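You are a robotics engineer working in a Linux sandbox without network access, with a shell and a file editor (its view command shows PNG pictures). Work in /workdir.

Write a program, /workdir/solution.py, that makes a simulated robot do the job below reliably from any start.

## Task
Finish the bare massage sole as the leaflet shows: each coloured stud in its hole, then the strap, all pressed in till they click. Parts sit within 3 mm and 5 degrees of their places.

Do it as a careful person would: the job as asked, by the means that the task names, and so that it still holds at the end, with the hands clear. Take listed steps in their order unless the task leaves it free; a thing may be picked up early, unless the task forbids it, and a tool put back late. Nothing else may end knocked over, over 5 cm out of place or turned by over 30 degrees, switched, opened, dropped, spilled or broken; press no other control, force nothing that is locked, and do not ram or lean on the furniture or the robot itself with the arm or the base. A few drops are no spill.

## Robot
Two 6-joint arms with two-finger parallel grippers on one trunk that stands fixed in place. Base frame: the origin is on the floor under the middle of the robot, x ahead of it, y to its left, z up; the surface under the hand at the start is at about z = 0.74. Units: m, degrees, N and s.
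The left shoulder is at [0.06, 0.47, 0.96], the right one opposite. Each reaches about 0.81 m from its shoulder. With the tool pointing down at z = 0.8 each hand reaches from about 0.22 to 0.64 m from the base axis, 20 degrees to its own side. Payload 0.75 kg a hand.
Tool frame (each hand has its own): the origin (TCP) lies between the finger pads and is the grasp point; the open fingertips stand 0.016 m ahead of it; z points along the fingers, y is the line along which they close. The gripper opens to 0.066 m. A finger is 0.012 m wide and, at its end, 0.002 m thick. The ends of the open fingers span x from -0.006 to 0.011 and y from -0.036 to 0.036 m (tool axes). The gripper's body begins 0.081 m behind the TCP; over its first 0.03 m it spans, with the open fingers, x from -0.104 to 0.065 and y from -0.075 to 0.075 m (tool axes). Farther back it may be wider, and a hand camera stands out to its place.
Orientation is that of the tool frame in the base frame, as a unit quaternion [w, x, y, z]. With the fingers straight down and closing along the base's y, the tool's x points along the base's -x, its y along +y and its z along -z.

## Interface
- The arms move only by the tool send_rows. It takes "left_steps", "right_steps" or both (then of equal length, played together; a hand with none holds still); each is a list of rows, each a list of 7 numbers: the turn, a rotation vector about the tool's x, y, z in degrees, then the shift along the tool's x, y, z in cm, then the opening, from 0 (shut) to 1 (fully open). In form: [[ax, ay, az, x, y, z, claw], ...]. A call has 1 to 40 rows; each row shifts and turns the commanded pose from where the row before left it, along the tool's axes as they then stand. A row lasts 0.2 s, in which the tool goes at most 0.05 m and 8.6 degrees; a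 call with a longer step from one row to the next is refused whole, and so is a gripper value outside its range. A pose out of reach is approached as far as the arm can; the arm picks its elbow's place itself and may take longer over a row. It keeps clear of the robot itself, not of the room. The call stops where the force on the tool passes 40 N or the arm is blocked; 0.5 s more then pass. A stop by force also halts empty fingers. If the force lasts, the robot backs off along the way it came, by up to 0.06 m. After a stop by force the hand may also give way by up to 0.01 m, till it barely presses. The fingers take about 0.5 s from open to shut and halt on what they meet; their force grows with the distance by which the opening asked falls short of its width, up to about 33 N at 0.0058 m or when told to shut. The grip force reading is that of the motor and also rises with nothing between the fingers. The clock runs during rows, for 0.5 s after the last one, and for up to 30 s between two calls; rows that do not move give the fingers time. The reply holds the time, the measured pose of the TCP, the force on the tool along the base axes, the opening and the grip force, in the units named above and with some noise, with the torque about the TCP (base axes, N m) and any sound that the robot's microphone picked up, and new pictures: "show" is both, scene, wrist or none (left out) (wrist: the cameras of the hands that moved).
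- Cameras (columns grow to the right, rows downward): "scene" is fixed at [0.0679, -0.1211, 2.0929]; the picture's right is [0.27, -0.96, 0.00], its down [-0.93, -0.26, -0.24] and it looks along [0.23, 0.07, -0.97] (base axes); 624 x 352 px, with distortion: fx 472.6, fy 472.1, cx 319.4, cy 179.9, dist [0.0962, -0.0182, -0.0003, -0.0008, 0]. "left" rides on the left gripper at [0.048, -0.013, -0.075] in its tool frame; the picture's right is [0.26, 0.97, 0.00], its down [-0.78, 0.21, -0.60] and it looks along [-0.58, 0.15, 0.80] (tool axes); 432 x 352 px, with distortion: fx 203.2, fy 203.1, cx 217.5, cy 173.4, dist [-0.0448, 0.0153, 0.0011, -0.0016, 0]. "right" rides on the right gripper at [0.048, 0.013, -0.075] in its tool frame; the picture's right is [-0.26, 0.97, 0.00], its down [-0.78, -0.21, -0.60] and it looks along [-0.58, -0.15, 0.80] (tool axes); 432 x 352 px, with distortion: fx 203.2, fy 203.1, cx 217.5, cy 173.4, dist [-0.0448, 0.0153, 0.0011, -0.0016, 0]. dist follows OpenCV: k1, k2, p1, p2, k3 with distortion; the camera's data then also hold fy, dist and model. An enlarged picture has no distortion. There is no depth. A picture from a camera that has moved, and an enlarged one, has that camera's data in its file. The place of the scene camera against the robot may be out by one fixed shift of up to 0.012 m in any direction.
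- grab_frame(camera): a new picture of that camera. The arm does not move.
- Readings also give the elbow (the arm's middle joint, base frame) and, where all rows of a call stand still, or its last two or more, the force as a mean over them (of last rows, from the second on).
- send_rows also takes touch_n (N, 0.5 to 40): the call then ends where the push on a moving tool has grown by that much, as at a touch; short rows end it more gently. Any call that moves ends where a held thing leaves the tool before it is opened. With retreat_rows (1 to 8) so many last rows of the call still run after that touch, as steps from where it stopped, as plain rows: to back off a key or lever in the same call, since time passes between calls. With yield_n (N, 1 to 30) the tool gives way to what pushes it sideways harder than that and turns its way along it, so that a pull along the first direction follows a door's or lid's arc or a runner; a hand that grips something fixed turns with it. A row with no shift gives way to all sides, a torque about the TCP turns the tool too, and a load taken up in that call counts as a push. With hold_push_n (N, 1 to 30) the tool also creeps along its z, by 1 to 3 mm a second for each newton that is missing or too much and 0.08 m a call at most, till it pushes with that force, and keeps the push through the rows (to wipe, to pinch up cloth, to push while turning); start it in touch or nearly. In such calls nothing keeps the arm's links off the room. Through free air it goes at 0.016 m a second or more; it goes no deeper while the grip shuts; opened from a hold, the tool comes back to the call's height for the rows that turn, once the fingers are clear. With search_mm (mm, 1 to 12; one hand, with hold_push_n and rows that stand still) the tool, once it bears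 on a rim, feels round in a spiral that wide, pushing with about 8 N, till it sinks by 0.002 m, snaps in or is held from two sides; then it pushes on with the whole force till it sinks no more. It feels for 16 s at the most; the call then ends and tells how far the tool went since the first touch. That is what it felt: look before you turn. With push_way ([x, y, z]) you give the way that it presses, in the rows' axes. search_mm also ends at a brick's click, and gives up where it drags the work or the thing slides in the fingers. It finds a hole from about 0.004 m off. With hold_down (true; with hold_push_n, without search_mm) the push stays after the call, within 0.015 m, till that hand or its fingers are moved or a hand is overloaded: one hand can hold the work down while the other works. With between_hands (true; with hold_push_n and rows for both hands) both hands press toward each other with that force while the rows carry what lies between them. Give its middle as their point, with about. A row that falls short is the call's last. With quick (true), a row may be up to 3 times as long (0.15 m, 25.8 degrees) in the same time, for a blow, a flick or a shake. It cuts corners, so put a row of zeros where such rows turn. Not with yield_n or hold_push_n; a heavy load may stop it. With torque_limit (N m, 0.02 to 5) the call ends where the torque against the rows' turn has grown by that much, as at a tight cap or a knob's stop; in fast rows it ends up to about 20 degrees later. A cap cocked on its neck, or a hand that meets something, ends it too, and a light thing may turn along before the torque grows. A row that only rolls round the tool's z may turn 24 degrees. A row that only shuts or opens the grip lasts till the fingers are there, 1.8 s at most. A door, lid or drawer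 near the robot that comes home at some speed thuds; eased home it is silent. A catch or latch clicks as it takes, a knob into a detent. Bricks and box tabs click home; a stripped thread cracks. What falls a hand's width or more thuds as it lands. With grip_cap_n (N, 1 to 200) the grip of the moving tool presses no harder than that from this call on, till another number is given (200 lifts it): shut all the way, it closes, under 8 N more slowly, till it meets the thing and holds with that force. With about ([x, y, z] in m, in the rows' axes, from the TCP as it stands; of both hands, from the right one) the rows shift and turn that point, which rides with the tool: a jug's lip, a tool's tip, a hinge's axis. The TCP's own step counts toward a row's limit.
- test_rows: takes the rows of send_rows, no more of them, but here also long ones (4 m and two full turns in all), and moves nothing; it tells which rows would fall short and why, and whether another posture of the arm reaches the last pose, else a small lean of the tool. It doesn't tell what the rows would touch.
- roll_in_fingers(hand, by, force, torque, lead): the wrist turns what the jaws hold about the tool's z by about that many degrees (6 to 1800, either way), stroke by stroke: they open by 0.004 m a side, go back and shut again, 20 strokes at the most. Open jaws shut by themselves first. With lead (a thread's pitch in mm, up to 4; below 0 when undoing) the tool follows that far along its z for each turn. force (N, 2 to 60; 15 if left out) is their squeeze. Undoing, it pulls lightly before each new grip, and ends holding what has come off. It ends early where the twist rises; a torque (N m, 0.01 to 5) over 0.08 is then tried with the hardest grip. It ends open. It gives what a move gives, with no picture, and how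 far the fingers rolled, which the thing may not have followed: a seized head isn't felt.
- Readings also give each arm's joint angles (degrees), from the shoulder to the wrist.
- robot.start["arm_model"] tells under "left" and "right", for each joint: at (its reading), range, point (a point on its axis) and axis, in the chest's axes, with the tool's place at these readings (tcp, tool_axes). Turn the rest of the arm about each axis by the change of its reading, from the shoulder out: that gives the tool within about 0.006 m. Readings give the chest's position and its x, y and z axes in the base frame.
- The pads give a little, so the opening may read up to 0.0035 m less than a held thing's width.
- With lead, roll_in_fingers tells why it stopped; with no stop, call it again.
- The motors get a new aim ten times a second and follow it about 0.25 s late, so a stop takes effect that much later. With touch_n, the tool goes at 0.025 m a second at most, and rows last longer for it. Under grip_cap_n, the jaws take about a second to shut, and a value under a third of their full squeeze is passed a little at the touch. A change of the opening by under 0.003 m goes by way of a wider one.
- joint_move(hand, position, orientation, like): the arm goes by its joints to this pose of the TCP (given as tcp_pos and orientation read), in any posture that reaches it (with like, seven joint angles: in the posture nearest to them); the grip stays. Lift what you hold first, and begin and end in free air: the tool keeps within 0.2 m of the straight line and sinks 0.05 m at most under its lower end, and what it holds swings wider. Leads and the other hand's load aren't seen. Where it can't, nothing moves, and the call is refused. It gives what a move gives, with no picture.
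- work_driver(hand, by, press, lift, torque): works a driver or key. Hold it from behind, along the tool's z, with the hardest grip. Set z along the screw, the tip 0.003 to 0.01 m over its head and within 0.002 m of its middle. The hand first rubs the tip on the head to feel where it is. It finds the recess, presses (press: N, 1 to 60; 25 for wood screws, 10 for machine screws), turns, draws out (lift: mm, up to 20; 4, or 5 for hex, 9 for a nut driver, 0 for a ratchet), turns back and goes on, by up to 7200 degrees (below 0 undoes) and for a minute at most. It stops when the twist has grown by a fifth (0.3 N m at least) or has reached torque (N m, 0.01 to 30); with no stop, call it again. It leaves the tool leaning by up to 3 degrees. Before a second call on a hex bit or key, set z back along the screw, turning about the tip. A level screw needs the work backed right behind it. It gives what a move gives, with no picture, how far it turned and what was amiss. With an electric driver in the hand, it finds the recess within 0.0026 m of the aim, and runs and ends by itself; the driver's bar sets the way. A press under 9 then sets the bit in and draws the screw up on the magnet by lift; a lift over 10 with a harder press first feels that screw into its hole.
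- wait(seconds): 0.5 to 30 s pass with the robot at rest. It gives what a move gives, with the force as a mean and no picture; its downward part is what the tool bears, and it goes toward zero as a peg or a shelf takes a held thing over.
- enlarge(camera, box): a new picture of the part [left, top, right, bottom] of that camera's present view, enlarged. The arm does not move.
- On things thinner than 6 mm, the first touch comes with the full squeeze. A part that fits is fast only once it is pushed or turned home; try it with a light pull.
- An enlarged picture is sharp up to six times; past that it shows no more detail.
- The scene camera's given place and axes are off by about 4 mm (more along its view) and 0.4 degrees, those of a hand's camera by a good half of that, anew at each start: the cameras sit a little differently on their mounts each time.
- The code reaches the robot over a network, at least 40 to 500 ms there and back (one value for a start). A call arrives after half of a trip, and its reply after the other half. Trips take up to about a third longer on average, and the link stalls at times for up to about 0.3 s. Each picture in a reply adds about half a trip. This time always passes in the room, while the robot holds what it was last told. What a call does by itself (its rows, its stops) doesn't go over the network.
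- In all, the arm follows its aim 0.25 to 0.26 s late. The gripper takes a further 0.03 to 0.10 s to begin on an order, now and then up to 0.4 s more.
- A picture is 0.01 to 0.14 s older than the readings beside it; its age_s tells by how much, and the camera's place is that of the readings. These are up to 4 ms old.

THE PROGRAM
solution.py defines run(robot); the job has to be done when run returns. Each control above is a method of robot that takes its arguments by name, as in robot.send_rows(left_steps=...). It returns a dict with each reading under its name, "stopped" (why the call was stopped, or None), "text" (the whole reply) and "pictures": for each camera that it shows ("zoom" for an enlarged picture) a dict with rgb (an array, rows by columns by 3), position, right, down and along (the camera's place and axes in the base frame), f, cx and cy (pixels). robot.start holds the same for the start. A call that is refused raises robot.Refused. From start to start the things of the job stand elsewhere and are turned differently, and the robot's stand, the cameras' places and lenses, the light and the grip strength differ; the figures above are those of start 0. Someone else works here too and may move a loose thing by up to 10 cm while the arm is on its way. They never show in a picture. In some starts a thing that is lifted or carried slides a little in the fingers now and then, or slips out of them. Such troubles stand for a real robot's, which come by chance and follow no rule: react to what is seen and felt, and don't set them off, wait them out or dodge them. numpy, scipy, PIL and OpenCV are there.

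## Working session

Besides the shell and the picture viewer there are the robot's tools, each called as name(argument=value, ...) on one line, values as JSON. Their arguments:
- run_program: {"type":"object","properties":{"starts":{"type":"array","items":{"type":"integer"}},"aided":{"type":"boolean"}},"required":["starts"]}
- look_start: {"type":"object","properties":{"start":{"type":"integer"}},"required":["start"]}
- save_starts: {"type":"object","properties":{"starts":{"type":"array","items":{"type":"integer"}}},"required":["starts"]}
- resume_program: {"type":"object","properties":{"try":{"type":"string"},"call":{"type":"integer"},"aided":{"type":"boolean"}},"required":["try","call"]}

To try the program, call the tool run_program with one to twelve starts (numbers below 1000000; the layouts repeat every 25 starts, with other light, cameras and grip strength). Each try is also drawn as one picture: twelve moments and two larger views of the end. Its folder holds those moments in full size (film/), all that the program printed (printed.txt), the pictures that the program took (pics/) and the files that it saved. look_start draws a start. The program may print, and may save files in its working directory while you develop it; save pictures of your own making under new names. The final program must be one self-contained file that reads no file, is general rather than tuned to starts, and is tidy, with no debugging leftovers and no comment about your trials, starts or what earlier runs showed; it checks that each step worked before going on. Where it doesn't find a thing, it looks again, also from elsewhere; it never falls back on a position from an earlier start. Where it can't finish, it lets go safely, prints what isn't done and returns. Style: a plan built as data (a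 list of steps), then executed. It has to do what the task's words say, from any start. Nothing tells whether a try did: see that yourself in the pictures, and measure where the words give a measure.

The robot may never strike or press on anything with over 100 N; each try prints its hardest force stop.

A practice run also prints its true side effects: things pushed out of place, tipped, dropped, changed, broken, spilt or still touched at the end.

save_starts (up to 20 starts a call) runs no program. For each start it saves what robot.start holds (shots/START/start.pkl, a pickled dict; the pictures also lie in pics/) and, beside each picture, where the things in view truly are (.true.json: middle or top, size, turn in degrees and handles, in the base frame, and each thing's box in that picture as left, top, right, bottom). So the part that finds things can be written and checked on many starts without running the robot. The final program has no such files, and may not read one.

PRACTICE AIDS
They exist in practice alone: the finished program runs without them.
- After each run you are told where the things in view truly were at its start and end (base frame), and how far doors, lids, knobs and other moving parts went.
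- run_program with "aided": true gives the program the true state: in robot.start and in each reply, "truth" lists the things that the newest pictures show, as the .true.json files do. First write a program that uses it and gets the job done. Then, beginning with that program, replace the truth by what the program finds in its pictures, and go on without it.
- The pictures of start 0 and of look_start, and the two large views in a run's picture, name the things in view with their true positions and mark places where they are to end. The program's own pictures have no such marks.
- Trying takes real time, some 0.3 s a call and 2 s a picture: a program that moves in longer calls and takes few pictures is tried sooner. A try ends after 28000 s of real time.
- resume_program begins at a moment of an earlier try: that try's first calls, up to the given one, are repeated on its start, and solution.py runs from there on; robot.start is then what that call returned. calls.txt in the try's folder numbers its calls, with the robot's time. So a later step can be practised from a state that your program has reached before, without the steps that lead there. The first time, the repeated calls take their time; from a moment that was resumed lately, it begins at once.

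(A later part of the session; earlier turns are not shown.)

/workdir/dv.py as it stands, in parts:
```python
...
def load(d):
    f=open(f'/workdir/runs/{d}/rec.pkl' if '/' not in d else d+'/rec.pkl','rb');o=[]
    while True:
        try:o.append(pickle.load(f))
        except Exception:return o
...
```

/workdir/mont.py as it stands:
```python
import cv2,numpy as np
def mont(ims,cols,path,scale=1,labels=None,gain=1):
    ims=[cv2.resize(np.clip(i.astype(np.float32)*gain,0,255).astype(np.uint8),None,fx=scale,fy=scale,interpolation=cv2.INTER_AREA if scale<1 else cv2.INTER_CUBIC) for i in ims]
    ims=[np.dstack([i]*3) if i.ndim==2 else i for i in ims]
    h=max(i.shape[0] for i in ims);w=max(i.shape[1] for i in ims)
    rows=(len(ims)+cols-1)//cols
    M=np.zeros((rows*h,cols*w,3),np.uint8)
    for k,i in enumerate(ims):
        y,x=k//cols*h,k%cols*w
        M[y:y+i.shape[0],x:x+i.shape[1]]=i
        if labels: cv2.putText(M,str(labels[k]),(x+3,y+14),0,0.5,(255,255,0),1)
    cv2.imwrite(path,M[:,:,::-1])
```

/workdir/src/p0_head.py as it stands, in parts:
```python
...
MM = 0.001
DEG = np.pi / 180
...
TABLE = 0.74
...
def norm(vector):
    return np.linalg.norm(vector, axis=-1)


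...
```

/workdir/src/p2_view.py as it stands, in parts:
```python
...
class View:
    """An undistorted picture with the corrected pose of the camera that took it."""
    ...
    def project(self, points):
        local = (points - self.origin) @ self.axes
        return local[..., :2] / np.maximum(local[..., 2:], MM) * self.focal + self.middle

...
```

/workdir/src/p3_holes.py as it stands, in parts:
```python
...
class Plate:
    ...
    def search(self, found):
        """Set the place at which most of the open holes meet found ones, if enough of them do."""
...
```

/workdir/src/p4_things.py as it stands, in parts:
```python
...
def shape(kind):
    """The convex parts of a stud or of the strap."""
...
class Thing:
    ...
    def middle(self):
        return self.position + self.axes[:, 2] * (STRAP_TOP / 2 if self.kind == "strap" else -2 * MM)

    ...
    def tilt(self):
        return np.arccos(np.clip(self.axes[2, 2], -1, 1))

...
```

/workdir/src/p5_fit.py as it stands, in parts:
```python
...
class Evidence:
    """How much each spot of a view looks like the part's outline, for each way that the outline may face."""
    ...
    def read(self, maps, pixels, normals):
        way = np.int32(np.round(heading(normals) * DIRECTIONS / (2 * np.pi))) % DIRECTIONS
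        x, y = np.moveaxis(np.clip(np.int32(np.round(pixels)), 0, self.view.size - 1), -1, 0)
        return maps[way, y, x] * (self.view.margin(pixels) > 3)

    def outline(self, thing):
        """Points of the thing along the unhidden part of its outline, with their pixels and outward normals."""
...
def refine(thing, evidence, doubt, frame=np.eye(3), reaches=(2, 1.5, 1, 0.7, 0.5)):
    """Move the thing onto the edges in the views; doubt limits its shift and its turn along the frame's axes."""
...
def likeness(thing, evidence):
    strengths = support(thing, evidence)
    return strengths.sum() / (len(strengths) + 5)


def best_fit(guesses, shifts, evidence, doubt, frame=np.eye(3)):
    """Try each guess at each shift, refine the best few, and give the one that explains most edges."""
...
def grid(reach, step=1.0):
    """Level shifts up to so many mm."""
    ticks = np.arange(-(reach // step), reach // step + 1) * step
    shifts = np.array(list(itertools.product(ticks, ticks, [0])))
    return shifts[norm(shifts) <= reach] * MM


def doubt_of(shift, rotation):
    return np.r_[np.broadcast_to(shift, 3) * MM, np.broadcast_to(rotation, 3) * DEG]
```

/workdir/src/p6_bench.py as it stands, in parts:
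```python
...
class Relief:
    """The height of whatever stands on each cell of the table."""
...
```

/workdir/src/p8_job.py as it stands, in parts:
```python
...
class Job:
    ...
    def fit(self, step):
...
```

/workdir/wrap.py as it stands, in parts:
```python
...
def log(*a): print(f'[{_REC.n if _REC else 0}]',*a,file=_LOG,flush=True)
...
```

```bash
cd /workdir; cp -r src src_024; head -90 runs/024_start24/log.txt | cut -c1-250; tail -1 runs/024_start*/log.txt
```

```text
[0]     carry left [ 60. 220. 980.] level 0.78 q [-90.  -18.5 124.7   0.   73.8   0. ]
[1]     carry right [  60. -220.  980.] level 0.78 q [ 90.  -18.5 124.7   0.   73.8  -0. ]
[8] survey [ 438.9 -153.6   -0.2] [404.3  20.7  -0.3] [('white', [291.0, 45.0]), ('white', [476.0, -25.0]), ('white', [266.0, 185.0]), ('red', [506.0, 133.0]), ('red', [281.0, 138.0]), ('red', [274.0, -101.0]), ('green', [590.0, -70.0]), ('green', [4
[8]     carry left [413.4 -57.8 873.6] level 0.78 q [ -52.8   54.2   40.7  -11.8   68.7 -143.4]
[10]     carry left [337.   61.2 857.1] level 0.78 q [-55.9  28.2  90.    0.   51.8  -0. ]
[12]     carry left [393.2  -7.9 867. ] level 0.78 q [-55.1  56.2  35.7   0.   88.1 -72.6]
[14]     carry left [370.4 -19.  871. ] level 0.78 q [-57.6  54.7  37.9   0.   87.4  72.5]
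[16]     carry left [443.1 -87.  844.3] level 0.78 q [-55.5  56.   45.6   0.   48.3  -0. ]
[18]     carry left [436.   49.4 834.4] level 0.78 q [-38.3  42.4  74.8 -36.5  54.8  85.9]
[20]     carry left [345.5 -90.8 838.4] level 0.78 q [-71.8  56.8  45.9  31.6  65.9 -74.9]
[22]     carry left [399.1  83.4 831.4] level 0.78 q [-48.7  26.2 106.1  -0.   15.7   0. ]
[24]     carry left [ 60. 220. 980.] level 0.78 q [-90.  -18.5 124.7   0.   73.8   0. ]
[25]     carry right [416.  -86.5 873.6] level 0.78 q [  51.4   28.7   87.6  -15.2   48.1 -136.6]
[27]     carry right [338.7 -20.4 857.1] level 0.78 q [58.2 34.4 79.1 -0.  56.5  0. ]
[29]     carry right [459.1 -58.  867. ] level 0.78 q [ 45.9  52.6  42.6   0.   84.7 -72.8]
[31]     carry right [360.7 -90.  871. ] level 0.78 q [51.6 31.3 81.1  0.  67.6 73.3]
[33]     carry right [ 423.8 -201.8  844.3] level 0.78 q [ 36.4  16.3 119.2  -0.   14.5   0. ]
[35]     carry right [331.  -33.1 834.4] level 0.78 q [ 69.2  34.2  90.4 -40.   49.9  93.1]
[37]     carry right [ 435.9 -184.7  838.4] level 0.78 q [ 25.   27.7 101.5  42.6  47.4 -98.6]
[39]     carry right [401.8 -44.8 831.4] level 0.78 q [51.2 30.7 97.7 -0.  19.6  0. ]
[41]     carry right [  60. -220.  980.] level 0.78 q [ 90.  -18.5 124.7   0.   73.8  -0. ]
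[48] survey [ 438.9 -153.6   -0.2] [404.3  20.7  -0.3] [('white', [291.0, 45.0]), ('white', [476.0, -25.0]), ('red', [506.0, 133.0]), ('red', [281.0, 138.0]), ('red', [274.0, -101.0]), ('green', [590.0, -70.0]), ('green', [455.0, 126.0]), ('green', [
[48] cal 19:0.28 20:0.21 14:0.38 13:0.29 12:0.32 19:0.34 18:0.48 8:2.16 19:0.26 12:0.34 11:0.36 19:0.21 16:0.30 16:0.43 26:0.42 11:0.37 20:0.07 18:0.06 15:0.04 18:0.06
[54] survey [ 440.  -143.4    0.3] [403.9  30.    0.2] [('white', [291.0, 53.0]), ('white', [475.0, -15.0]), ('red', [504.0, 143.0]), ('red', [280.0, 146.0]), ('red', [275.0, -92.0]), ('green', [590.0, -59.0]), ('green', [454.0, 135.0]), ('green', [3
[54] STEP ('white', (64, 0))
[54]     carry right [284.6  -5.3 793. ] level 0.85 q [ 60.6  37.   89.5   9.6  42.  -28.9]
[56]     carry right [261.8  52.8 817. ] level 0.81 q [ 73.   49.   61.1 -16.6  68.9  80. ]
[58]   inspect white [291.1  51.8 753.5] tilt 0.8 az -106.7 like [0.56, 0.82] | true-fit [0.9 0.2 1. ] tilt 0 yaw 136.0
[58]   route 0.2 right lean 15 to True [ 504.  -143.1  768.5] 0
[58]     carry right [291.   51.7 795.6] level 0.78 q [67.3 47.  69.3 -8.7 53.5 32.6]
[60]   hover white [291.3  51.6 753.4] tilt 0.0 az 28.5 like [0.82] | true-fit [0.7 0.4 1.1] tilt 0 yaw 136.0
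[60]     shift [ 0.1 -0.2 -0.1]
[60]       lower [-1.4  1.8 24.6] [-0.   0.3 -0.1] [0.9, 4.9, 4.4]
[61]       lower [ 1.5 -1.7  8.4] [-0.5 -0.2  0. ] [2.3, 4.6, 5.4]
[62]       lower [-0.8  0.3  5.5] [ 0.5 -0.1  0. ] [1.8, 4.0, 5.7]
[63]       lower [-0.5 -0.6 -2.1] [-0.4  0.2 -0.1] [-9.1, -21.0, 3.6]
[64]     closed [-1.2  3.6 -1.9] w 0.0235 33.0
[64]     carry right [ 505.8 -146.3  810.4] level 0.8 q [34.9 41.6 76.4  1.5 50.2 -5.2]
[66]   grip white [ 504.  -142.7  798.4] tilt 0.8 az -0.5 like [0.53] | true-fit [ 1.  -0.3 -0.9] tilt 1 yaw 136.0
[66]     moved in hand [-0.2 -3.2 -0.2] [ 0.1  0.7 -0. ] w 0.0235 32.8
[67]     plate 6 of 6 [0.7 0.1 0.2] res [0.1 0.5 0.4 0.6 0.8 0.6]
[67]     put cost 14.2 lean 15
[67]       lower [ 0.1 -0.1 19.1] [ 0.   0.8 -0.2] [0.8, 1.6, 5.3]
[68]       lower [ 0.4 -0.3  6.8] [ 0.1  0.  -0.3] [3.3, 2.7, 5.2]
[69]       lower [-0.4 -0.5  1.5] [0. 0. 0.] [4.8, 2.2, 5.8]
[70]       lower [-0.2 -1.1 -1.2] [-0.4 -0.2  0.2] [-11.1, -8.2, 4.9]
[71]       TEXT the right tool went since the first touch: [0.0, 0.0, 0.0001]
[71]     pushed [ 0.4 -0.6  2.8] [15.8, 14.3, 13.4] None None
[72]     opened [ 0.3 -2.6  2.6] [11.6, 8.6, 12.5]
[73]     risen [ -7.3 -10.6  15.3] [12.1, 9.1, -8.7]
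[74]     plate 5 of 5 [ 0.1  0.3 -0. ] res [0.7 0.1 0.1 0.2 0.2]
[74]   seated white [ 504.8 -142.4  768.5] tilt 0.0 az 0.0 like [] | true-fit [ 0.2 -0.6  1. ] tilt 0 yaw 138.0
[74] STEP ('white', (-76, 0))
[74]     carry right [450.3 -42.5 812.4] level 0.82 q [46.5 41.8 78.1  0.7 39.  -0.9]
[76]     carry right [491.7 -64.6 799.7] level 0.82 q [ 30.4  57.   56.9  43.9  66.5 -95.3]
[78]   inspect white [473.2 -15.4 759.6] tilt 0.7 az -107.8 like [0.84, 0.79] | true-fit [ 0.8 -0.6 -1.1] tilt 0 yaw -90.0
[78]   route 0.3 right lean 20 to True [ 364.8 -143.6  768.5] 0
[78]     carry right [472.4 -16.4 801.9] level 0.81 q [46.6 51.9 59.5  1.  51.5 -1.9]
[80]   hover white [473.  -15.8 759.5] tilt 0.0 az 105.7 like [0.86] | true-fit [ 1.  -0.2 -1. ] tilt 0 yaw -90.0
[80]     shift [-0.2 -0.4 -0.1]
[80]       lower [ 2.9  0.9 33.2] [ 0.9 -0.9  0.3] [4.5, 4.7, 5.3]
[81]       lower [-0.7 -1.4 19.2] [-0.3  0.3 -0.3] [-17.3, -19.4, 3.2]
[82]       lower [ 0.6 -0.1  5.7] [ 0.  -0.2  0. ] [-0.2, -0.8, 5.1]
[83]       lower [ 0.2 -0.3  1.7] [-0.3  0.1  0.1] [-11.3, -12.0, 5.3]
[84]       lower [0.  0.5 0.5] [ 0.2 -0.  -0. ] [4.8, 4.0, 4.1]
[85]     closed [0.6 3.6 0.2] w 0.0238 32.9
[85]     carry right [ 367.5 -146.2  813.2] level 0.81 q [ 42.8  23.2 111.5  13.   29.5 -27.1]
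[87]   grip white [ 366.6 -142.5  798.7] tilt 1.3 az -148.1 like [0.51] | true-fit [ 1.4  0.4 -0.2] tilt 5 yaw -78.0
[87]     moved in hand [-0.7 -3.3 -0.5] [ 0.4 -1.  -0.1] w 0.0238 32.7
[88]     plate 9 of 13 [-0.2 -0.2  0.1] res [0.  0.1 0.2 0.3 0.5 0.7 0.1 0.3 2.2]
[88]     put cost 0.1 lean 19
[88]       lower [ 2.5  1.2 19.4] [ 0.7 -1.2  0.1] [2.1, 3.3, 6.0]
[89]       lower [-1.  -1.5 10.1] [-0.1  0.1 -0.2] [-8.8, -8.0, 3.5]
[90]       lower [-0.3 -1.4  6.7] [-0.1  0.1 -0.3] [-6.0, -6.6, 5.3]
[91]       lower [-1.1 -0.2  2.4] [-0.3  0.2  0.1] [-9.8, -9.2, 6.3]
[92]       lower [-0.1  0.6  1.6] [0.1 0.4 0.3] [-4.1, -2.9, 5.5]
[93]       lower [1.9 1.4 2. ] [ 0.2 -0.5 -0.2] [3.6, 2.3, 5.4]
[94]       lower [ 1.4 -0.1  1.1] [ 0.3 -0.2 -0. ] [2.7, 3.2, 3.3]
[95]       lower [-0.9 -0.3 -0. ] [-0.1  0.  -0.2] [-4.4, -5.4, 2.6]
[96]       lower [-0.4 -0.6 -0. ] [-0.1 -0.  -0. ] [-6.5, -4.9, 2.7]
[98]       TEXT the right tool went since the first touch: [0.0015, 0.001, -0.0015] | heard: snap | stopped in row 5 (right hand): it sank and bears again, or is held from two sides; the commanded pose is now the measured one
[98]     pushed [ 1.7  1.7 -1. ] [-3.2, -3.3, -0.1] stopped in row 5 (right hand): it sank and bears again, or is held from two sides; the commanded pose is now the measured one snap
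[99]     opened [ 0.4  2.2 -1. ] [3.0, 1.0, -1.0]
[100]     risen [-2.   3.3 27.4] [-1.5, -0.6, -11.0]
[101]     plate 8 of 13 [1.3 1.5 0.1] res [0.3 0.3 0.2 0.2 0.3 0.4 0.3 0.3]
[101]   seated white [ 366.  -142.6  768.5] tilt 0.0 az 0.0 like [] | true-fit [1.  0.6 0. ] tilt 0 yaw -77.0
[101] STEP ('red', (100, 17))
[101]     carry right [ 269.3 -144.3  800.7] level 0.82 q [ 53.9  20.9 116.1   6.6  39.  -34. ]
[103]     carry right [ 319.4 -101.8  806.6] level 0.82 q [  42.7   44.5   77.    26.2   82.1 -133.5]
[105]   inspect red [274.6 -93.1 754.1] tilt 1.4 az -105.0 like [0.72, 0.75] | true-fit [0.3 1.1 0.4] tilt 0 yaw -53.0tail: option used in invalid context -- 1
```

View /workdir/runs/024_start1/film.png

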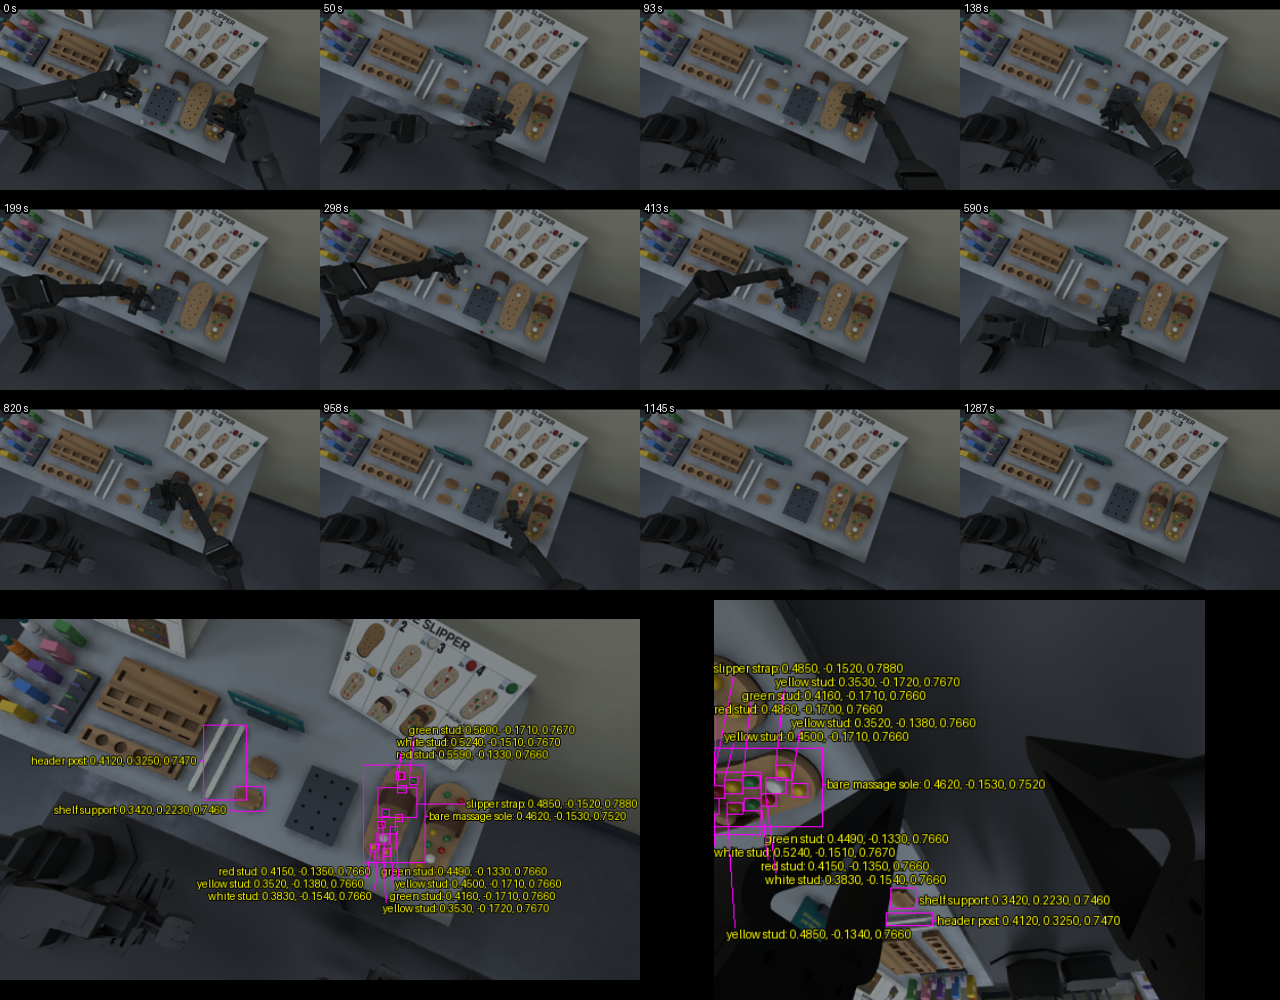

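```bash
cd /workdir && for d in runs/024_start*; do tail -n1 $d/log.txt; done; cat > sumlog.py <<'EOF'
import sys,re
for d in sys.argv[1:]:
    print('==',d);L=open(d+'/log.txt').read().split('\n');o='';low=None;n=0
    for l in L:
        m=re.match(r'\[(\d+)\] +(\S+) ?(.*)',l)
        if not m: continue
        c,k,r=m.groups();v=lambda i=0:re.sub(r'\s+',' ',re.findall(r'\[([^\]]*)\]',r)[i].strip())
        if k=='lower': low=v();n+=1
        elif k=='inspect': o+=f"\n{c} {r[:3]} T{re.search(r'tilt (\S+)',r)[1]}"
        elif k=='route': x=r.split();o+=f" {x[1][0]}{x[3]}{'S' if x[5]=='True' else 'r'}"
        elif k=='closed': o+=f" lo{n}({low})";n=0
        elif k=='moved': o+=f" mv({v()}|{v(1).split()[1]})"
        elif k=='put': o+=f" L{r.split()[-1]}"
        elif k=='TEXT':
            if 'went since' in r: o+=' went('+' '.join(f'{float(x)*1e3:.1f}' for x in v().split(','))+')'
            if 'snap' in r: o+=' SNAP'
            if 'stopped' in r: o+=' «'+re.search(r'hand\): (.{0,14})',r+'hand): ?')[1]+'»'
        elif k=='pushed': o+=f" lo{n}({low}) p({v()})";n=0
        elif k=='risen': o+=f" up({v()})";n=0
        elif k in('SETBACK','PLATE'): o+=f' !!{k} {r}'
    print(o)
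EOF
python3 sumlog.py runs/024_start24 runs/024_start4 runs/024_start1
```

```text
[567] real 1405 cpu 112
[435] real 1000 cpu 67
[400] real 895 cpu 68
[525] real 1191 cpu 97
== runs/024_start24

58 whi T0.8 r15S lo4(-0.5 -0.6 -2.1) mv(-0.2 -3.2 -0.2|0.7) L15 went(0.0 0.0 0.1) lo4(-0.2 -1.1 -1.2) p(0.4 -0.6 2.8) up(-7.3 -10.6 15.3)
78 whi T0.7 r20S lo5(0. 0.5 0.5) mv(-0.7 -3.3 -0.5|-1.) L19 went(1.5 1.0 -1.5) SNAP «it sank and be» lo9(-0.4 -0.6 -0.) p(1.7 1.7 -1.) up(-2. 3.3 27.4)
105 red T1.4 r15S lo6(-0.4 0.2 -0.3) mv(-0.1 -3.4 1.3|-2.) !!PLATE NOT SEEN L13 went(1.6 0.7 -0.8) SNAP «it sank and be» lo5(-0.3 0.7 -0.7) p(3.8 1.4 0.1) up(2.2 3. 31.7)
128 red T1.4 r25S lo5(0.3 -0.6 -1.8) mv(0.1 -3.3 -0.1|-0.4) L24 went(-7.2 -2.8 -0.1) lo6(-0.4 -0.1 -1.4) p(-6.8 -2.4 2.3) up(-19. 4. 13.7)
152 red T2.9 l30S lo6(-0.2 0.3 -0.1) mv(-0.7 -3.4 1.|-0.5) L29 went(3.6 -4.9 -8.6) «it sank and be» lo5(0.2 -0.5 -0.8) p(4.4 -6.9 -0.7) up(7.5 -7.9 38.6)
176 gre T0.8 r30S lo6(-0. -0.8 -3.7) mv(-0.1 -2.1 0.2|-4.4) !!PLATE NOT SEEN L26 went(-3.5 -4.1 -0.1) lo6(-0.1 0.8 -2.2) p(-3.3 -3.6 3.8) up(-12.7 -8.1 10.7)
201 gre T3.4 l15r lo4(0.2 0.4 -0.2) mv(-2.1 -3.4 0.3|-1.6) L14 went(1.2 0.3 0.1) lo5(-0.4 0. -1.8) p(3.2 -0.2 -0.9) up(12.2 8.6 15.4)
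222 gre T0.8 r15S lo7(-0.1 0.2 -0.9) mv(0.7 -3.3 1.3|-5.2) L10 went(0.9 1.1 -0.9) SNAP «it sank and be» lo5(-0.2 0.3 0.5) p(2.5 1.8 -1.6) up(-0.3 4.7 28.1)
247 gre T4.9 l15r lo4(-0.5 0.2 0.) mv(-0.7 -3.5 1.|-1.3) L14 went(1.4 1.2 -0.1) lo6(-0.4 0.4 -0.8) p(3.1 0.4 -1.1) up(11.5 9.4 25.4)
269 gre T1.3 r15S lo6(-0.4 0.3 0.1) mv(-0.3 -3.4 1.|-4.6) L10 went(2.5 0.4 -10.9) SNAP «it sank and be» lo5(-0.6 0.4 -1.5) p(2.9 1.3 -2.5) up(0.8 3.6 26.1)
292 yel T0.3 r15S lo7(-0.3 -0.2 0.) mv(0. -3.2 0.6|-2.6) L13 went(0.6 0.9 -0.8) SNAP «it sank and be» lo4(0.4 0.1 0.4) p(1.5 1.9 -1.) up(-0.3 3.2 27.2)
315 yel T2.2 r15S lo6(-0.3 0.2 -0.) mv(0.1 -3.2 0.6|-2.4) !!PLATE NOT SEEN L13 went(1.5 1.2 -10.6) SNAP «it sank and be» lo6(-0.7 -1. -0.5) p(1.1 0.3 -2.4) up(-1.7 1.2 25.)
339 yel T1.4 r15S lo8(-0.5 -0.6 -1.2) mv(0.4 -3.3 1.|-2.) L13 went(0.5 0.8 -0.4) SNAP «it sank and be» lo5(0.2 -0.6 -0.6) p(2. 1. -0.2) up(-0.9 2.9 31.1)
364 yel T2.4 r20S lo5(-1.3 -0.8 -1.) mv(-0.2 -3.1 0.2|-1.9) !!PLATE NOT SEEN L18 went(0.3 0.3 -0.8) SNAP «it sank and be» lo7(-0.3 0.1 -1.3) p(0.4 -0.1 0.3) up(-3.3 1.7 30.)
389 str T1.9 l38r lo6(-0.4 -0.1 -0.2) mv(1.8 -2.7 -0.5|2.3) L40 up(1.4 2.6 24.1)
416 str T2.7 r7S lo3(-0.8 -1.8 -4.4) mv(-0.2 -3.4 -0.3|0.1) !!PLATE NOT SEEN L7 went(-0.3 0.4 -1.0) SNAP «it sank and be» lo7(-1.5 -1. -1.5) p(-1.8 -0.5 4.2) up(-6.2 -1.1 34.6)
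== runs/024_start4

56 whi T1.7 r15S lo5(-0.6 -1.2 -0.9) mv(0.1 -3.1 -0.5|-0.2) L15 went(-0.1 -0.5 0.1) lo6(0.1 0.4 0.2) p(0.1 -0.4 1.2) up(-12.8 -4.1 14.4)
79 whi T1.1 r10S lo7(-0.4 0.2 -0.5) mv(-0.1 -3.2 0.3|1.3) L11 went(-0.1 0.1 -0.7) «it sank and be» lo3(-0.8 -0.2 -0.5) p(0.4 0.2 0.5) up(-2.2 1.3 29.1)
101 red T141.4 !!SETBACK there is no red part where it was expected
112 red T2.5 r15S lo8(-0. -0.3 0.3) mv(-1.2 -3.2 1.5|-3.2) !!PLATE NOT SEEN L12 went(3.7 1.3 -10.0) SNAP «it sank and be» lo6(-1.3 -0.4 -1.7) p(3.7 1.2 -1.6) up(3. 3. 30.1)
138 red T178.7 r44r lo9(-0.2 0.2 0.7) mv(-1.2 -1.8 -1.2|2.9) L43 up(-3.6 -3.3 23.6)
160 red T89.3 r39r lo6(-0.6 0. 0.2) mv(0.1 -2.9 0.4|1.1) L51 went(0.4 1.6 -0.1) lo6(0.5 -0.8 -1.9) p(1.2 0.4 -0.3) up(4.5 -4.3 18.2)
183 red T3.0 r15S lo4(-0.1 0.2 -0.4) mv(-0.4 -3. 1.|-3.5) L12 went(0.3 0.1 -0.9) SNAP «it sank and be» lo5(-0.3 0.7 -2.3) p(0.9 0.7 -0.9) up(-2.4 3.1 28.9)
204 red T1.6 r10S lo5(-0.1 -0.9 -0.9) mv(-1.2 -3.1 0.7|-3.1) L7 went(-0.4 -0.6 0.1) lo6(-0.2 -0.1 -1.) p(-0. 0.3 -0.2) up(-7. -2.8 17.7)
227 gre T2.8 r15S lo4(-0.4 0.9 -1.9) mv(-0.3 -3. 0.9|-3.1) !!PLATE NOT SEEN L12 went(-0.7 -0.8 0.1) lo6(-0.6 0.8 -1.8) p(-0.3 0.7 0.5) up(-10.6 -3.2 8.8)
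249 gre T4.0 r10S lo6(0.2 -1.9 -1.1) mv(1. -2.6 1.3|-3.9) L5 went(0.6 0.6 -0.2) «it sank and be» lo7(0.4 1.3 -0.7) p(1.3 1.7 -0.8) up(-0.6 3.2 27.9)
274 gre T2.8 r10S lo5(-0.6 -0.2 -0.7) mv(-0.3 -2.9 0.4|-2.6) L7 went(-0.1 -0.1 -0.2) SNAP «it sank and be» lo6(0.2 0.5 -0.1) p(1.5 0.9 0.) up(0.5 2.4 27.4)
297 yel T1.1 r15S lo4(0.1 0.2 0.1) mv(-0.5 -3. 0.6|-2.8) L12 went(-0.2 -0.1 -1.1) SNAP «it sank and be» lo6(0.8 1.6 -0.7) p(0.9 0.4 -1.1) up(-1.5 2.2 26.8)
319 yel T1.8 r20S lo3(-0.7 -1.8 -0.7) mv(-1.2 -3.2 0.4|-2.4) !!PLATE NOT SEEN L17 went(0.5 0.5 -8.2) «the force on t» lo6(0.3 0.1 0.) p(1.3 1.6 -0.3) up(-1.1 1.5 27.9)
340 yel T0.9 r30S lo4(-1.1 -2.7 -3.2) mv(0.5 -2.8 -0.|0.9) L30 went(-0.3 -0.4 -0.1) lo6(-0.2 0.7 -0.7) p(-0.3 0.2 2.9) up(-8.7 -0.8 18.6)
362 yel T1.5 r15S lo4(-0.6 -1. -0.5) mv(0.1 -3. -0.2|-1.8) L13 went(1.0 0.4 -0.9) SNAP «it sank and be» lo5(-0.2 0.4 -0.5) p(1.8 0.9 0.7) up(-0.2 2.6 29.1)
383 str T0.9 r30S lo3(-0.9 -0.8 -2.) mv(0.7 -0.7 -1.3|-4.3) !!PLATE NOT SEEN L25 went(3.4 -3.4 -4.9) SNAP «it sank and be» lo5(-0.6 1.4 -1.) p(3.3 -2.1 2.4) up(0.3 -3.1 30.4)
== runs/024_start1

58 whi T165.9 r38r lo9(0.9 1. 1.1) mv(2.3 -1.6 -1.8|0.4) !!PLATE NOT SEEN L61 up(-0.9 0.9 33.8)
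84 whi T89.3 l44r lo6(-0.8 0.1 -0.7) mv(1.7 -2.1 -1.4|-0.1) L2 up(0.3 3.1 27.3)
106 whi T47.6 r28S lo6(-1.4 0. -1.2) mv(-0.5 -2. -0.5|-0.1) L20 went(-2.9 0.7 0.1) lo4(-1. 0.7 -0.8) p(-2.6 2.2 1.3) up(-13.6 9.8 18.8)
129 whi T0.3 l30S lo4(0.1 0.4 0.4) mv(-0.7 -2.2 0.3|-0.1) L30 went(2.6 -5.5 -1.9) SNAP «it sank and be» lo4(0.4 1. -3.7) p(3.4 -5.1 -0.7) up(5.3 -5.4 36.2)
150 red T139.2 !!SETBACK there is no red part where it was expected
161 red T179.3 l45r lo9(0.8 -0.8 0.8) mv(-1.7 -1.9 -0.9|-1.2) L47 up(-0.3 1.1 27.5)
186 red T88.4 l44r lo4(0.3 -0.2 0.) mv(-0.9 -2.1 0.9|1.) L44 went(2.4 -1.7 -1.1) «the force on t» lo6(-0.4 -0.2 0.3) p(3. -1. -0.8) up(4.1 0. 29.8)
208 red T1.4 r20S lo6(-0.8 -1. -1.) mv(-0.8 -2.2 1.1|-2.6) !!PLATE NOT SEEN L17 went(1.6 1.1 -0.9) SNAP «it sank and be» lo4(0.1 -0.2 -0.4) p(2.6 2.2 -0.7) up(3. 3.5 33.1)
230 red T160.8 l36r lo6(-0.8 -0.3 -1.8) mv(-0.9 -2.6 0.3|-0.1) L35 up(-2. 3.2 27.4)
251 red T88.5 l48r lo4(0.2 -0.4 0.6) mv(-0.6 -2. 1.1|1.6) !!PLATE NOT SEEN L38 went(2.0 0.9 -2.0) lo5(-0.3 0.9 -0.8) p(2.6 1.7 -2.1) up(10.6 9.3 17.8)
272 red T1.6 r15S lo4(0.5 0.1 -1.4) mv(-0.7 -2.1 1.3|-2.8) L13 went(2.2 1.4 -9.4) SNAP «it sank and be» lo5(-1.1 -1.1 -0.9) p(2.6 1.3 -1.) up(1.5 3. 29.4)
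294 red T1.3 l35S lo4(-0.2 -0. -3.1) mv(1.5 -2.3 1.9|-0.) L35 went(3.2 -5.5 -1.0) SNAP «it sank and be» lo5(0.6 0.4 -1.7) p(4.6 -4.8 0.7) up(7.3 -5.9 41.6)
316 gre T89.7 l45r lo6(-0.1 0.5 -0.1) mv(-0.4 -1.7 0.4|-0.5) L46 went(0.6 -0.3 -0.2) lo9(-0.2 -0.9 -0.5) p(0.6 -0.6 -1.9) up(-0.6 1.8 19.7)
344 gre T3.4 r20S lo4(-0. -0.2 -1.2) mv(-0.7 -1.8 0.2|4.3) !!PLATE NOT SEEN L24 went(1.3 0.3 -8.7) «it sank and be» lo2(-1.1 0.2 -1.4) p(0.3 0.9 0.6) up(0.5 3.2 33.9)
362 gre T0.9 r15S lo6(0.7 -0.1 -1.) mv(-0.1 -2.1 2.|-7.4) L8 went(0.6 0.6 -2.5) SNAP «it sank and be» lo4(-0.6 -0.8 -1.6) p(2.4 2.1 -2.6) up(1.4 3.9 27.9)
384 gre T2.4 r15S lo5(-0.7 -0.6 -0.9) mv(0.2 -1.7 -0.1|-5.7) L9 went(-0.5 0.1 -0.6) SNAP «it sank and be» lo6(0.1 0.4 -0.7) p(-0.1 0.8 2.5) up(-1.1 2.2 33.4)
407 yel T0.9 r15S lo5(-0.2 0.1 -0.2) mv(-0.8 -2. -0.|-2.) L13 went(0.5 1.0 -1.9) SNAP «it sank and be» lo4(-0.3 -0.2 -0.) p(1.3 1.2 -1.1) up(-0.9 2.7 28.3)
428 yel T2.0 r25S lo6(-1.6 -1.2 -1.5) mv(0.5 -1.9 0.4|0.2) L24 went(0.1 -0.8 -0.2) SNAP lo6(0. -0.1 -0.7) p(1.3 -0.7 0.1) up(-1.6 -7.6 14.7)
453 yel T0.8 l15r lo6(-0.4 0.3 -0.5) mv(-1.2 -2. 0.9|-1.7) L13 went(-0.5 2.5 0.0) lo4(-0.2 -0.2 -0.1) p(0.7 1.5 -0.6) up(1.4 14.3 14.6)
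475 yel T1.0 r15S lo5(-0.6 -1.5 -1.3) mv(-0.7 -2.1 0.8|-2.5) L12 went(0.4 0.5 -0.9) SNAP «it sank and be» lo5(0.4 -0.4 -2.) p(1.8 0.9 -0.5) up(2.3 2.6 30.7)
498 yel T0.8 r30S lo6(0. 0.1 -0.9) mv(-0.6 -2. 0.9|-0.1) L30 went(0.7 0.7 -0.9) SNAP «it sank and be» lo6(0.4 0. 0.1) p(1.9 1.2 -0.) up(1.3 5.4 31.4)
523 str T4.5 r45r lo6(0.5 0.3 -1.6) mv(1.4 -0.1 0.7|0.1) L45 up(-0.5 2.8 27.5)
545 str T0.9 r7S lo6(1.2 0.4 -0.8) mv(0.5 -2.1 -0.4|2.4) !!PLATE NOT SEEN L10 went(0.4 1.2 -2.9) SNAP «it sank and be» lo7(0.7 -2.7 -3.4) p(1.6 -0.5 1.1) up(-1.1 -0.8 31.6)
```

```bash
cd /workdir && cat >> dv.py <<'EOF'
def dump(*a): pass
def report(*a): pass
class Cam: pass
def fits(d):
    f=open(f'/workdir/runs/{d}/fits.pkl','rb');o=[]
    while True:
        try:o.append(pickle.load(f))
        except Exception:return o
def mkev(F):
    tag,n,th,evs,extra,truth=F;thing=Thing(*th);E=[]
    for e in evs:
        v=View.__new__(View);v.rgb=np.float32(cv2.imdecode(e['rgb'],1));v.size=np.array(v.rgb.shape[1::-1]);v.camera=Cam();v.camera.table_colour=e['table']
        for k in ('focal','middle','origin','axes','fingers'): setattr(v,k,e[k])
        E.append(Evidence(v,thing,None if e['heights'] is None else Relief(np.float32(cv2.imdecode(e['heights'],-1)/1e4+TABLE))))
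    return thing,E
def ov(e,things,crop=None,gain=1.6,size=320):
    v=e.view;k=2;im=cv2.resize(np.uint8(np.clip(v.rgb*gain,0,255)),None,fx=k,fy=k,interpolation=cv2.INTER_CUBIC)
    for f in v.fingers: cv2.polylines(im,[cv2.convexHull(np.int32((v.project(f)+.5)*k))],True,(0,200,255),1)
    for t,c in zip(things,((0,255,0),(255,0,255),(0,0,255))):
        for p in e.outline(t)[1]: cv2.circle(im,tuple(np.int32((p+.5)*k).tolist()),2,c,-1)
    if crop:
        c=(v.project(things[0].middle())+.5)*k;r=int(crop*e.scale*k);im=cv2.resize(cv2.getRectSubPix(im,(2*r,2*r),tuple(c.tolist())),(size,size),interpolation=cv2.INTER_AREA)
    return im
def tru(F,fit):
    c=fit.position+fit.axes[:,2]*(.0325 if fit.kind=='strap' else -.0025);T=[t for t in (F[5] or []) if fit.kind in t['name']]
    if not T: return np.zeros(3)*np.nan,-1,0
    t=min(T,key=lambda t:norm(t['centre']-c));return (t['centre']-c)/MM,t['tilt'],t['yaw']
EOF
cat > b8.py <<'EOF'
from dv import *
o=[];lab=[]
for d,ns in (('024_start4',(101,138)),('024_start1',(150,161))):
  for F in fits(d):
    if F[0]=='inspect' and F[1] in ns:
        th,E=mkev(F);fit=best_fit([Thing(*g) for g in F[4]],grid(13),E,doubt_of((3,3,1),15));print(F[1],fit.tilt()/DEG,tru(F,fit),likeness(fit,E))
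        o+=[ov(e,[fit],30) for e in E];lab+=[F[1]]*2
for F in [F for F in fits('024_start24') if F[0]=='grip'][1:9]:
    th,E=mkev(F);fit=refine(th,E,doubt_of((1,.7,1),(1,4,1)),F[4][1],(3,2,1.5,1,.7,.5));o.append(ov(E[0],[fit],22));lab.append(F[1]);print(F[1],fit.tilt()/DEG,tru(F,fit))
mont(o,4,'v/a.png',labels=lab)
R=load('024_start24')
for c in R[60:76]:
    if c[0]=='grab_frame':
        r=c[2];p=r['pictures']['right'];Q=Rotation.from_quat(np.roll(r['right_orientation'],-1)).as_matrix();print((np.array(p['position'])-r['right_tcp_pos'])@Q/MM,r['right_grasp_force'])
EOF
python3 b8.py; grep -h "  grip" runs/024_start*/log.txt | sed 's/.*grip \(...\).*\] tilt \([0-9.]*\) .*true-fit.*tilt \([0-9]*\).*/\1 \2:\3/' | tr '\n' ' '
```

```text
101 141.40839364039337 (array([  0.4, -64.1,  -2.2]), 180, 163.0) 0.02288720432100023
138 178.67380272111708 (array([4.4, 1.8, 0. ]), 180, 163.0) 0.5598169909044307
150 139.17639661915476 (array([ -5. , -62. ,  -2.2]), 180, 57.0) 0.014172126244847255
161 179.32298160704087 (array([ 5.7,  2.5, -0.2]), 180, 57.0) 0.6771244151492315
87 1.335735841156824 (array([ 1.4,  0.4, -0.2]), 5, -78.0)
115 1.8385648128714651 (array([ 0.2, -1.3, -0. ]), 1, -121.0)
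137 0.6647607253099901 (array([-0.3, -1. , -0.9]), 1, -6.0)
162 0.4746120840466763 (array([0. , 1.9, 2.5]), 1, 113.0)
186 4.496210803674823 (array([ 1.4, -1.1, -1.3]), 0, 74.0)
209 1.1236667869716552 (array([0.8, 1.4, 1.6]), 1, 8.0)
233 5.327498119376438 (array([-0.4, -1.3,  1. ]), 0, -17.0)
255 1.2178788539461027 (array([0.6, 0.6, 0.8]), 0, 131.0)
whi 91.5:91 whi 47.4:48 whi 0.3:1 whi 0.9:2 red 91.5:91 red 1.3:1 red 2.2:1 red 90.3:90 red 1.4:3 red 2.5:2 red 0.3:1 gre 0.4:1 gre 4.5:0 gre 6.6:1 gre 5.8:1 yel 1.9:4 yel 0.5:1 yel 1.9:0 yel 2.7:0 yel 0.2:0 str 0.4:0 str 2.5:1 whi 0.8:1 whi 1.3:5 red 1.8:1 red 0.7:1 red 0.5:1 gre 4.5:0 gre 1.1:1 gre 5.3:0 gre 1.2:0 gre 4.7:2 yel 2.4:1 yel 2.6:2 yel 1.8:1 yel 2.1:0 str 2.5:0 str 0.1:0 whi 0.8:0 whi 1.0:1 red 3.2:1 red 86.1:88 red 0.8:1 red 3.9:0 red 3.0:1 gre 3.0:0 gre 3.7:1 gre 2.9:0 yel 2.6:1 yel 2.5:0 yel 0.9:0 yel 1.9:0 str 4.7:1 whi 1.9:2 whi 2.7:1 red 1.0:1 red 89.4:90 red 0.6:1 red 2.3:0 red 1.7:1 red 0.7:0 gre 0.9:0 gre 0.7:1 gre 2.4:0 yel 0.9:1 yel 1.2:1 yel 0.5:0 yel 0.3:1 yel 2.9:1 str 2.5:1 str 3.3:0 Traceback (most recent call last):
  File "/workdir/b8.py", line 14, in <module>
    r=c[2];p=r['pictures']['right'];Q=Rotation.from_quat(np.roll(r['right_orientation'],-1)).as_matrix();print((np.array(p['position'])-r['right_tcp_pos'])@Q/MM,r['right_grasp_force'])
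                                                                 ~^^^^^^^^^^^^^^^^^^^^^
KeyError: 'right_orientation'
```

View /workdir/v/a.png

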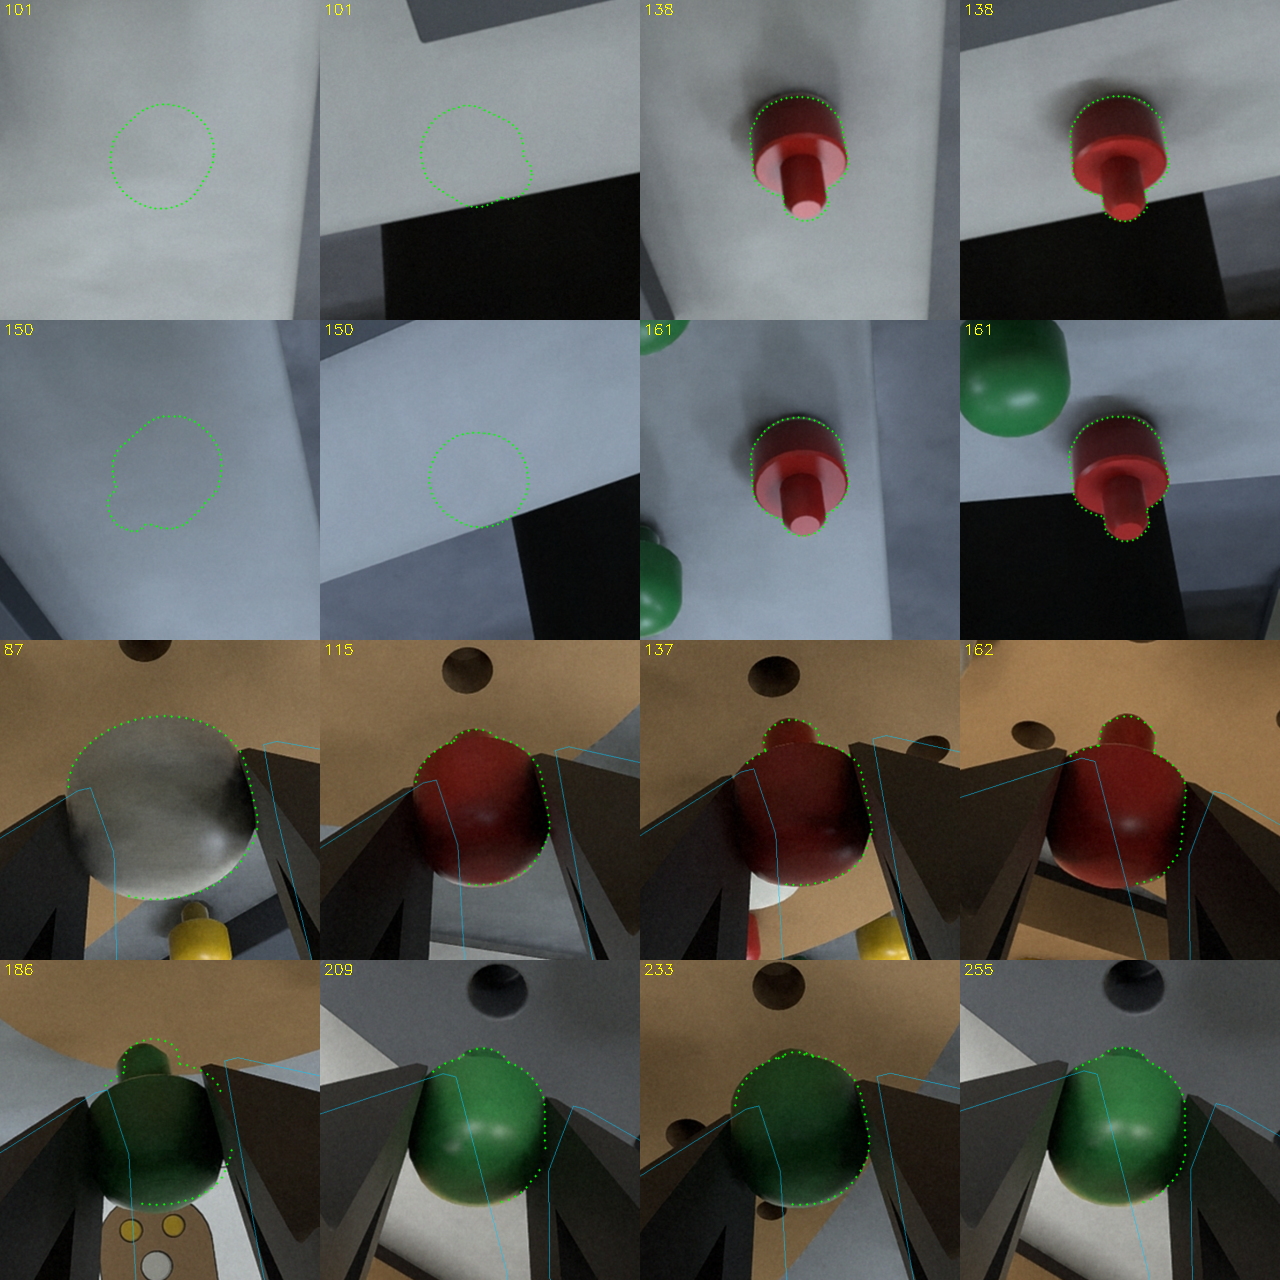

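```bash
cd /workdir && cat > b9.py <<'EOF'
from dv import *
for d in ('024_start24','024_start1'):
  R=load(d);last=None;k=0
  for i,c in enumerate(R[:140]):
    r=c[2]
    if c[0]=='send_rows':
        s='left' if 'left_steps' in c[1] else 'right';Q=Rotation.from_quat(np.roll(r[s+'_orientation'],-1)).as_matrix()
        rows=np.array(c[1][s+'_steps'])
        if len(rows)==2 and last: print(i,'grip/open',rows[0,6].round(2),(np.array(r[s+'_tcp_pos'])-last[s+'_tcp_pos'])@Q/MM,np.array(r[s+'_joint angles'])-last[s+'_joint angles'],r[s+'_grasp_force'],r[s+'_width'])
        last=r
    elif i>58 and r['pictures']:
        p=list(r['pictures'].values())[0]
        if p['position'][2]<1.5: print(i,c[0],(np.array(p['position'])-last[s+'_tcp_pos'])@Q/MM,last[s+'_grasp_force'])
print(R[67][2].keys(),R[67][2]['text'])
EOF
python3 b9.py
```

```text
60 enlarge [ 48.3  13.  -74.9] 0.0
64 grip/open 0.0 [-0.2 -0.   0. ] [-0.1  0.   0.   0.   0.   0.   0. ] 33.0 0.0235
66 enlarge [ 48.2  13.1 -75.1] 32.8
67 grab_frame [ 48.3  13.  -75. ] 32.8
72 grip/open 0.51 [ 1.4 -1.5 -0.3] [-0.1 -0.2  0.   0.2 -0.4  0.1  0.3] 4.6 0.035
74 grab_frame [ 48.1  13.  -75.2] 0.0
76 enlarge [ 47.7  13.2 -75.3] 0.3
78 enlarge [ 47.2  12.5 -74.9] 0.1
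80 enlarge [ 48.3  13.4 -75.2] 0.0
85 grip/open 0.0 [ 0.  -0.   0.1] [0.  0.1 0.  0.  0.  0.  0.2] 32.9 0.0238
87 enlarge [ 48.1  13.4 -75.1] 32.7
88 grab_frame [ 48.3  13.4 -75. ] 32.7
99 grip/open 0.51 [ 0.3  1.2 -0. ] [ 0.3  0.   0.  -0.1 -0.6  0.2  0.7] 0.5 0.0336
101 grab_frame [ 47.8  13.4 -75.1] 0.0
103 enlarge [ 47.7  13.2 -74.9] 0.1
105 enlarge [ 47.1  12.8 -74.9] 0.0
107 enlarge [ 47.7  13.5 -74.9] 0.2
113 grip/open 0.0 [0.3 0.  0.2] [ 0.   0.   0.   0.  -0.1  0.   0. ] 32.8 0.0165
115 enlarge [ 47.9  13.  -75. ] 32.9
116 grab_frame [ 48.2  12.9 -74.6] 32.9
122 grip/open 0.4 [0.3 0.3 0.6] [ 0.   0.   0.   0.2  0.  -0.4 -0.1] 0.1 0.0266
124 grab_frame [ 47.9  13.2 -75.5] 0.0
126 enlarge [ 47.3  13.2 -75. ] 0.1
128 enlarge [ 47.7  13.4 -74.9] 0.1
130 enlarge [ 47.7  13.2 -74.9] 0.1
135 grip/open 0.0 [ 0.7 -0.1  0.3] [ 0.   0.1  0.   0.  -0.1  0.2  0. ] 33.3 0.0165
137 enlarge [ 48.   13.3 -75.1] 32.6
138 grab_frame [ 48.3  13.2 -74.9] 32.6
60 enlarge [ 47.8  12.3 -75.2] 0.0
70 grip/open 0.0 [-1.3 -0.   0.6] [ 0.   0.1  0.   0.  -0.2  0.   0.1] 23.2 0.0238
72 enlarge [ 48.   13.3 -75.3] 22.8
73 grab_frame [ 48.   13.2 -75.2] 22.8
78 grip/open 0.51 [-1.5 -0.2  0.2] [ 0.   0.   0.   0.   0.8  0.1 -0.8] 0.1 0.0338
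82 enlarge [ 47.9 -13.6 -75.1] 0.1
84 enlarge [ 48.8 -12.8 -75.1] 0.1
86 enlarge [ 47.4 -11.7 -74.9] 0.0
92 grip/open 0.0 [ 0.8 -0.4  0.1] [ 0.   0.   0.  -0.1  0.5  0.1 -0.5] 22.7 0.0238
94 enlarge [ 48.4 -13.4 -74.6] 23.0
95 grab_frame [ 48.3 -13.5 -74.6] 23.0
100 grip/open 0.51 [-0.8  1.7  0.4] [-0.2  0.1  0.   0.   0.   0.  -0.2] 0.1 0.0338
104 enlarge [ 48.4  12.7 -75.1] 0.0
106 enlarge [ 48.   12.3 -75.2] 0.1
108 enlarge [ 47.9  12.2 -74.9] 0.1
114 grip/open 0.0 [-0.2  0.2  0. ] [ 0.   0.   0.  -0.1  0.   0.   0. ] 23.0 0.0238
116 enlarge [ 48.2  12.6 -75.3] 23.3
117 grab_frame [ 48.4  12.6 -75.1] 23.3
122 grip/open 0.51 [-0.5  2.6  0.2] [ 0.3  0.1  0.  -0.2 -0.2  0.3  1.3] 0.0 0.0325
124 grab_frame [ 48.7  12.7 -75.2] 0.0
127 enlarge [ 48.4 -13.9 -75.3] 0.2
129 enlarge [ 48.8 -12.4 -75.2] 0.0
131 enlarge [ 48.5 -12.6 -75.7] 0.1
135 grip/open 0.0 [-0.1  0.1  0.3] [ 0.   0.1  0.  -0.1 -0.2  0.1  0.1] 23.3 0.0238
137 enlarge [ 48.  -13.5 -74.9] 23.0
138 grab_frame [ 48.1 -13.5 -74.9] 23.0
dict_keys(['stopped', 'text', 'time_s', 'left_tcp_pos', 'left_orientation', 'left_ft_force', 'left_moment', 'left_width', 'left_grasp_force', 'left_joint angles', 'left_elbow', 'right_tcp_pos', 'right_orientation', 'right_ft_force', 'right_moment', 'right_width', 'right_grasp_force', 'right_joint angles', 'right_elbow', "right joints allow a turn about the tool's z of", 'chest position', 'chest axes', 'truth', 'pictures']) time_s: 147.7
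left_tcp_pos: [0.0605, 0.2227, 0.9782]
left_orientation: [0.01, 0.708, 0.706, 0.003]
left_ft_force: [-0.2, -1.0, -0.6]
left_moment: [-0.01, -0.02, -0.01]
left_width: 0.066
left_grasp_force: 0.2
left_joint angles: [90.7, -19.2, 0.0, 125.7, -1.1, 73.0, 0.8]
left_elbow: [0.061, 0.512, 1.2631]
right_tcp_pos: [0.2777, 0.0768, 0.7601]
right_orientation: [-0.321, 0.513, 0.791, 0.088]
right_ft_force: [5.9, 4.1, 8.7]
right_moment: [0.01, 0.25, 0.26]
right_width: 0.0335
right_grasp_force: 0.2
right_joint angles: [56.4, 58.0, 0.0, 62.7, 46.0, 57.7, 97.2]
right_elbow: [0.2181, -0.2319, 1.0682]
right joints allow a turn about the tool's z of: [70.0, -270.0]
chest position: [-0.0001, -0.0, 0.9601]
chest axes: [[1.0, 0.0, 0.0001], [0.0, 1.0, 0.0001], [-0.0001, -0.0001, 1.0]]
```

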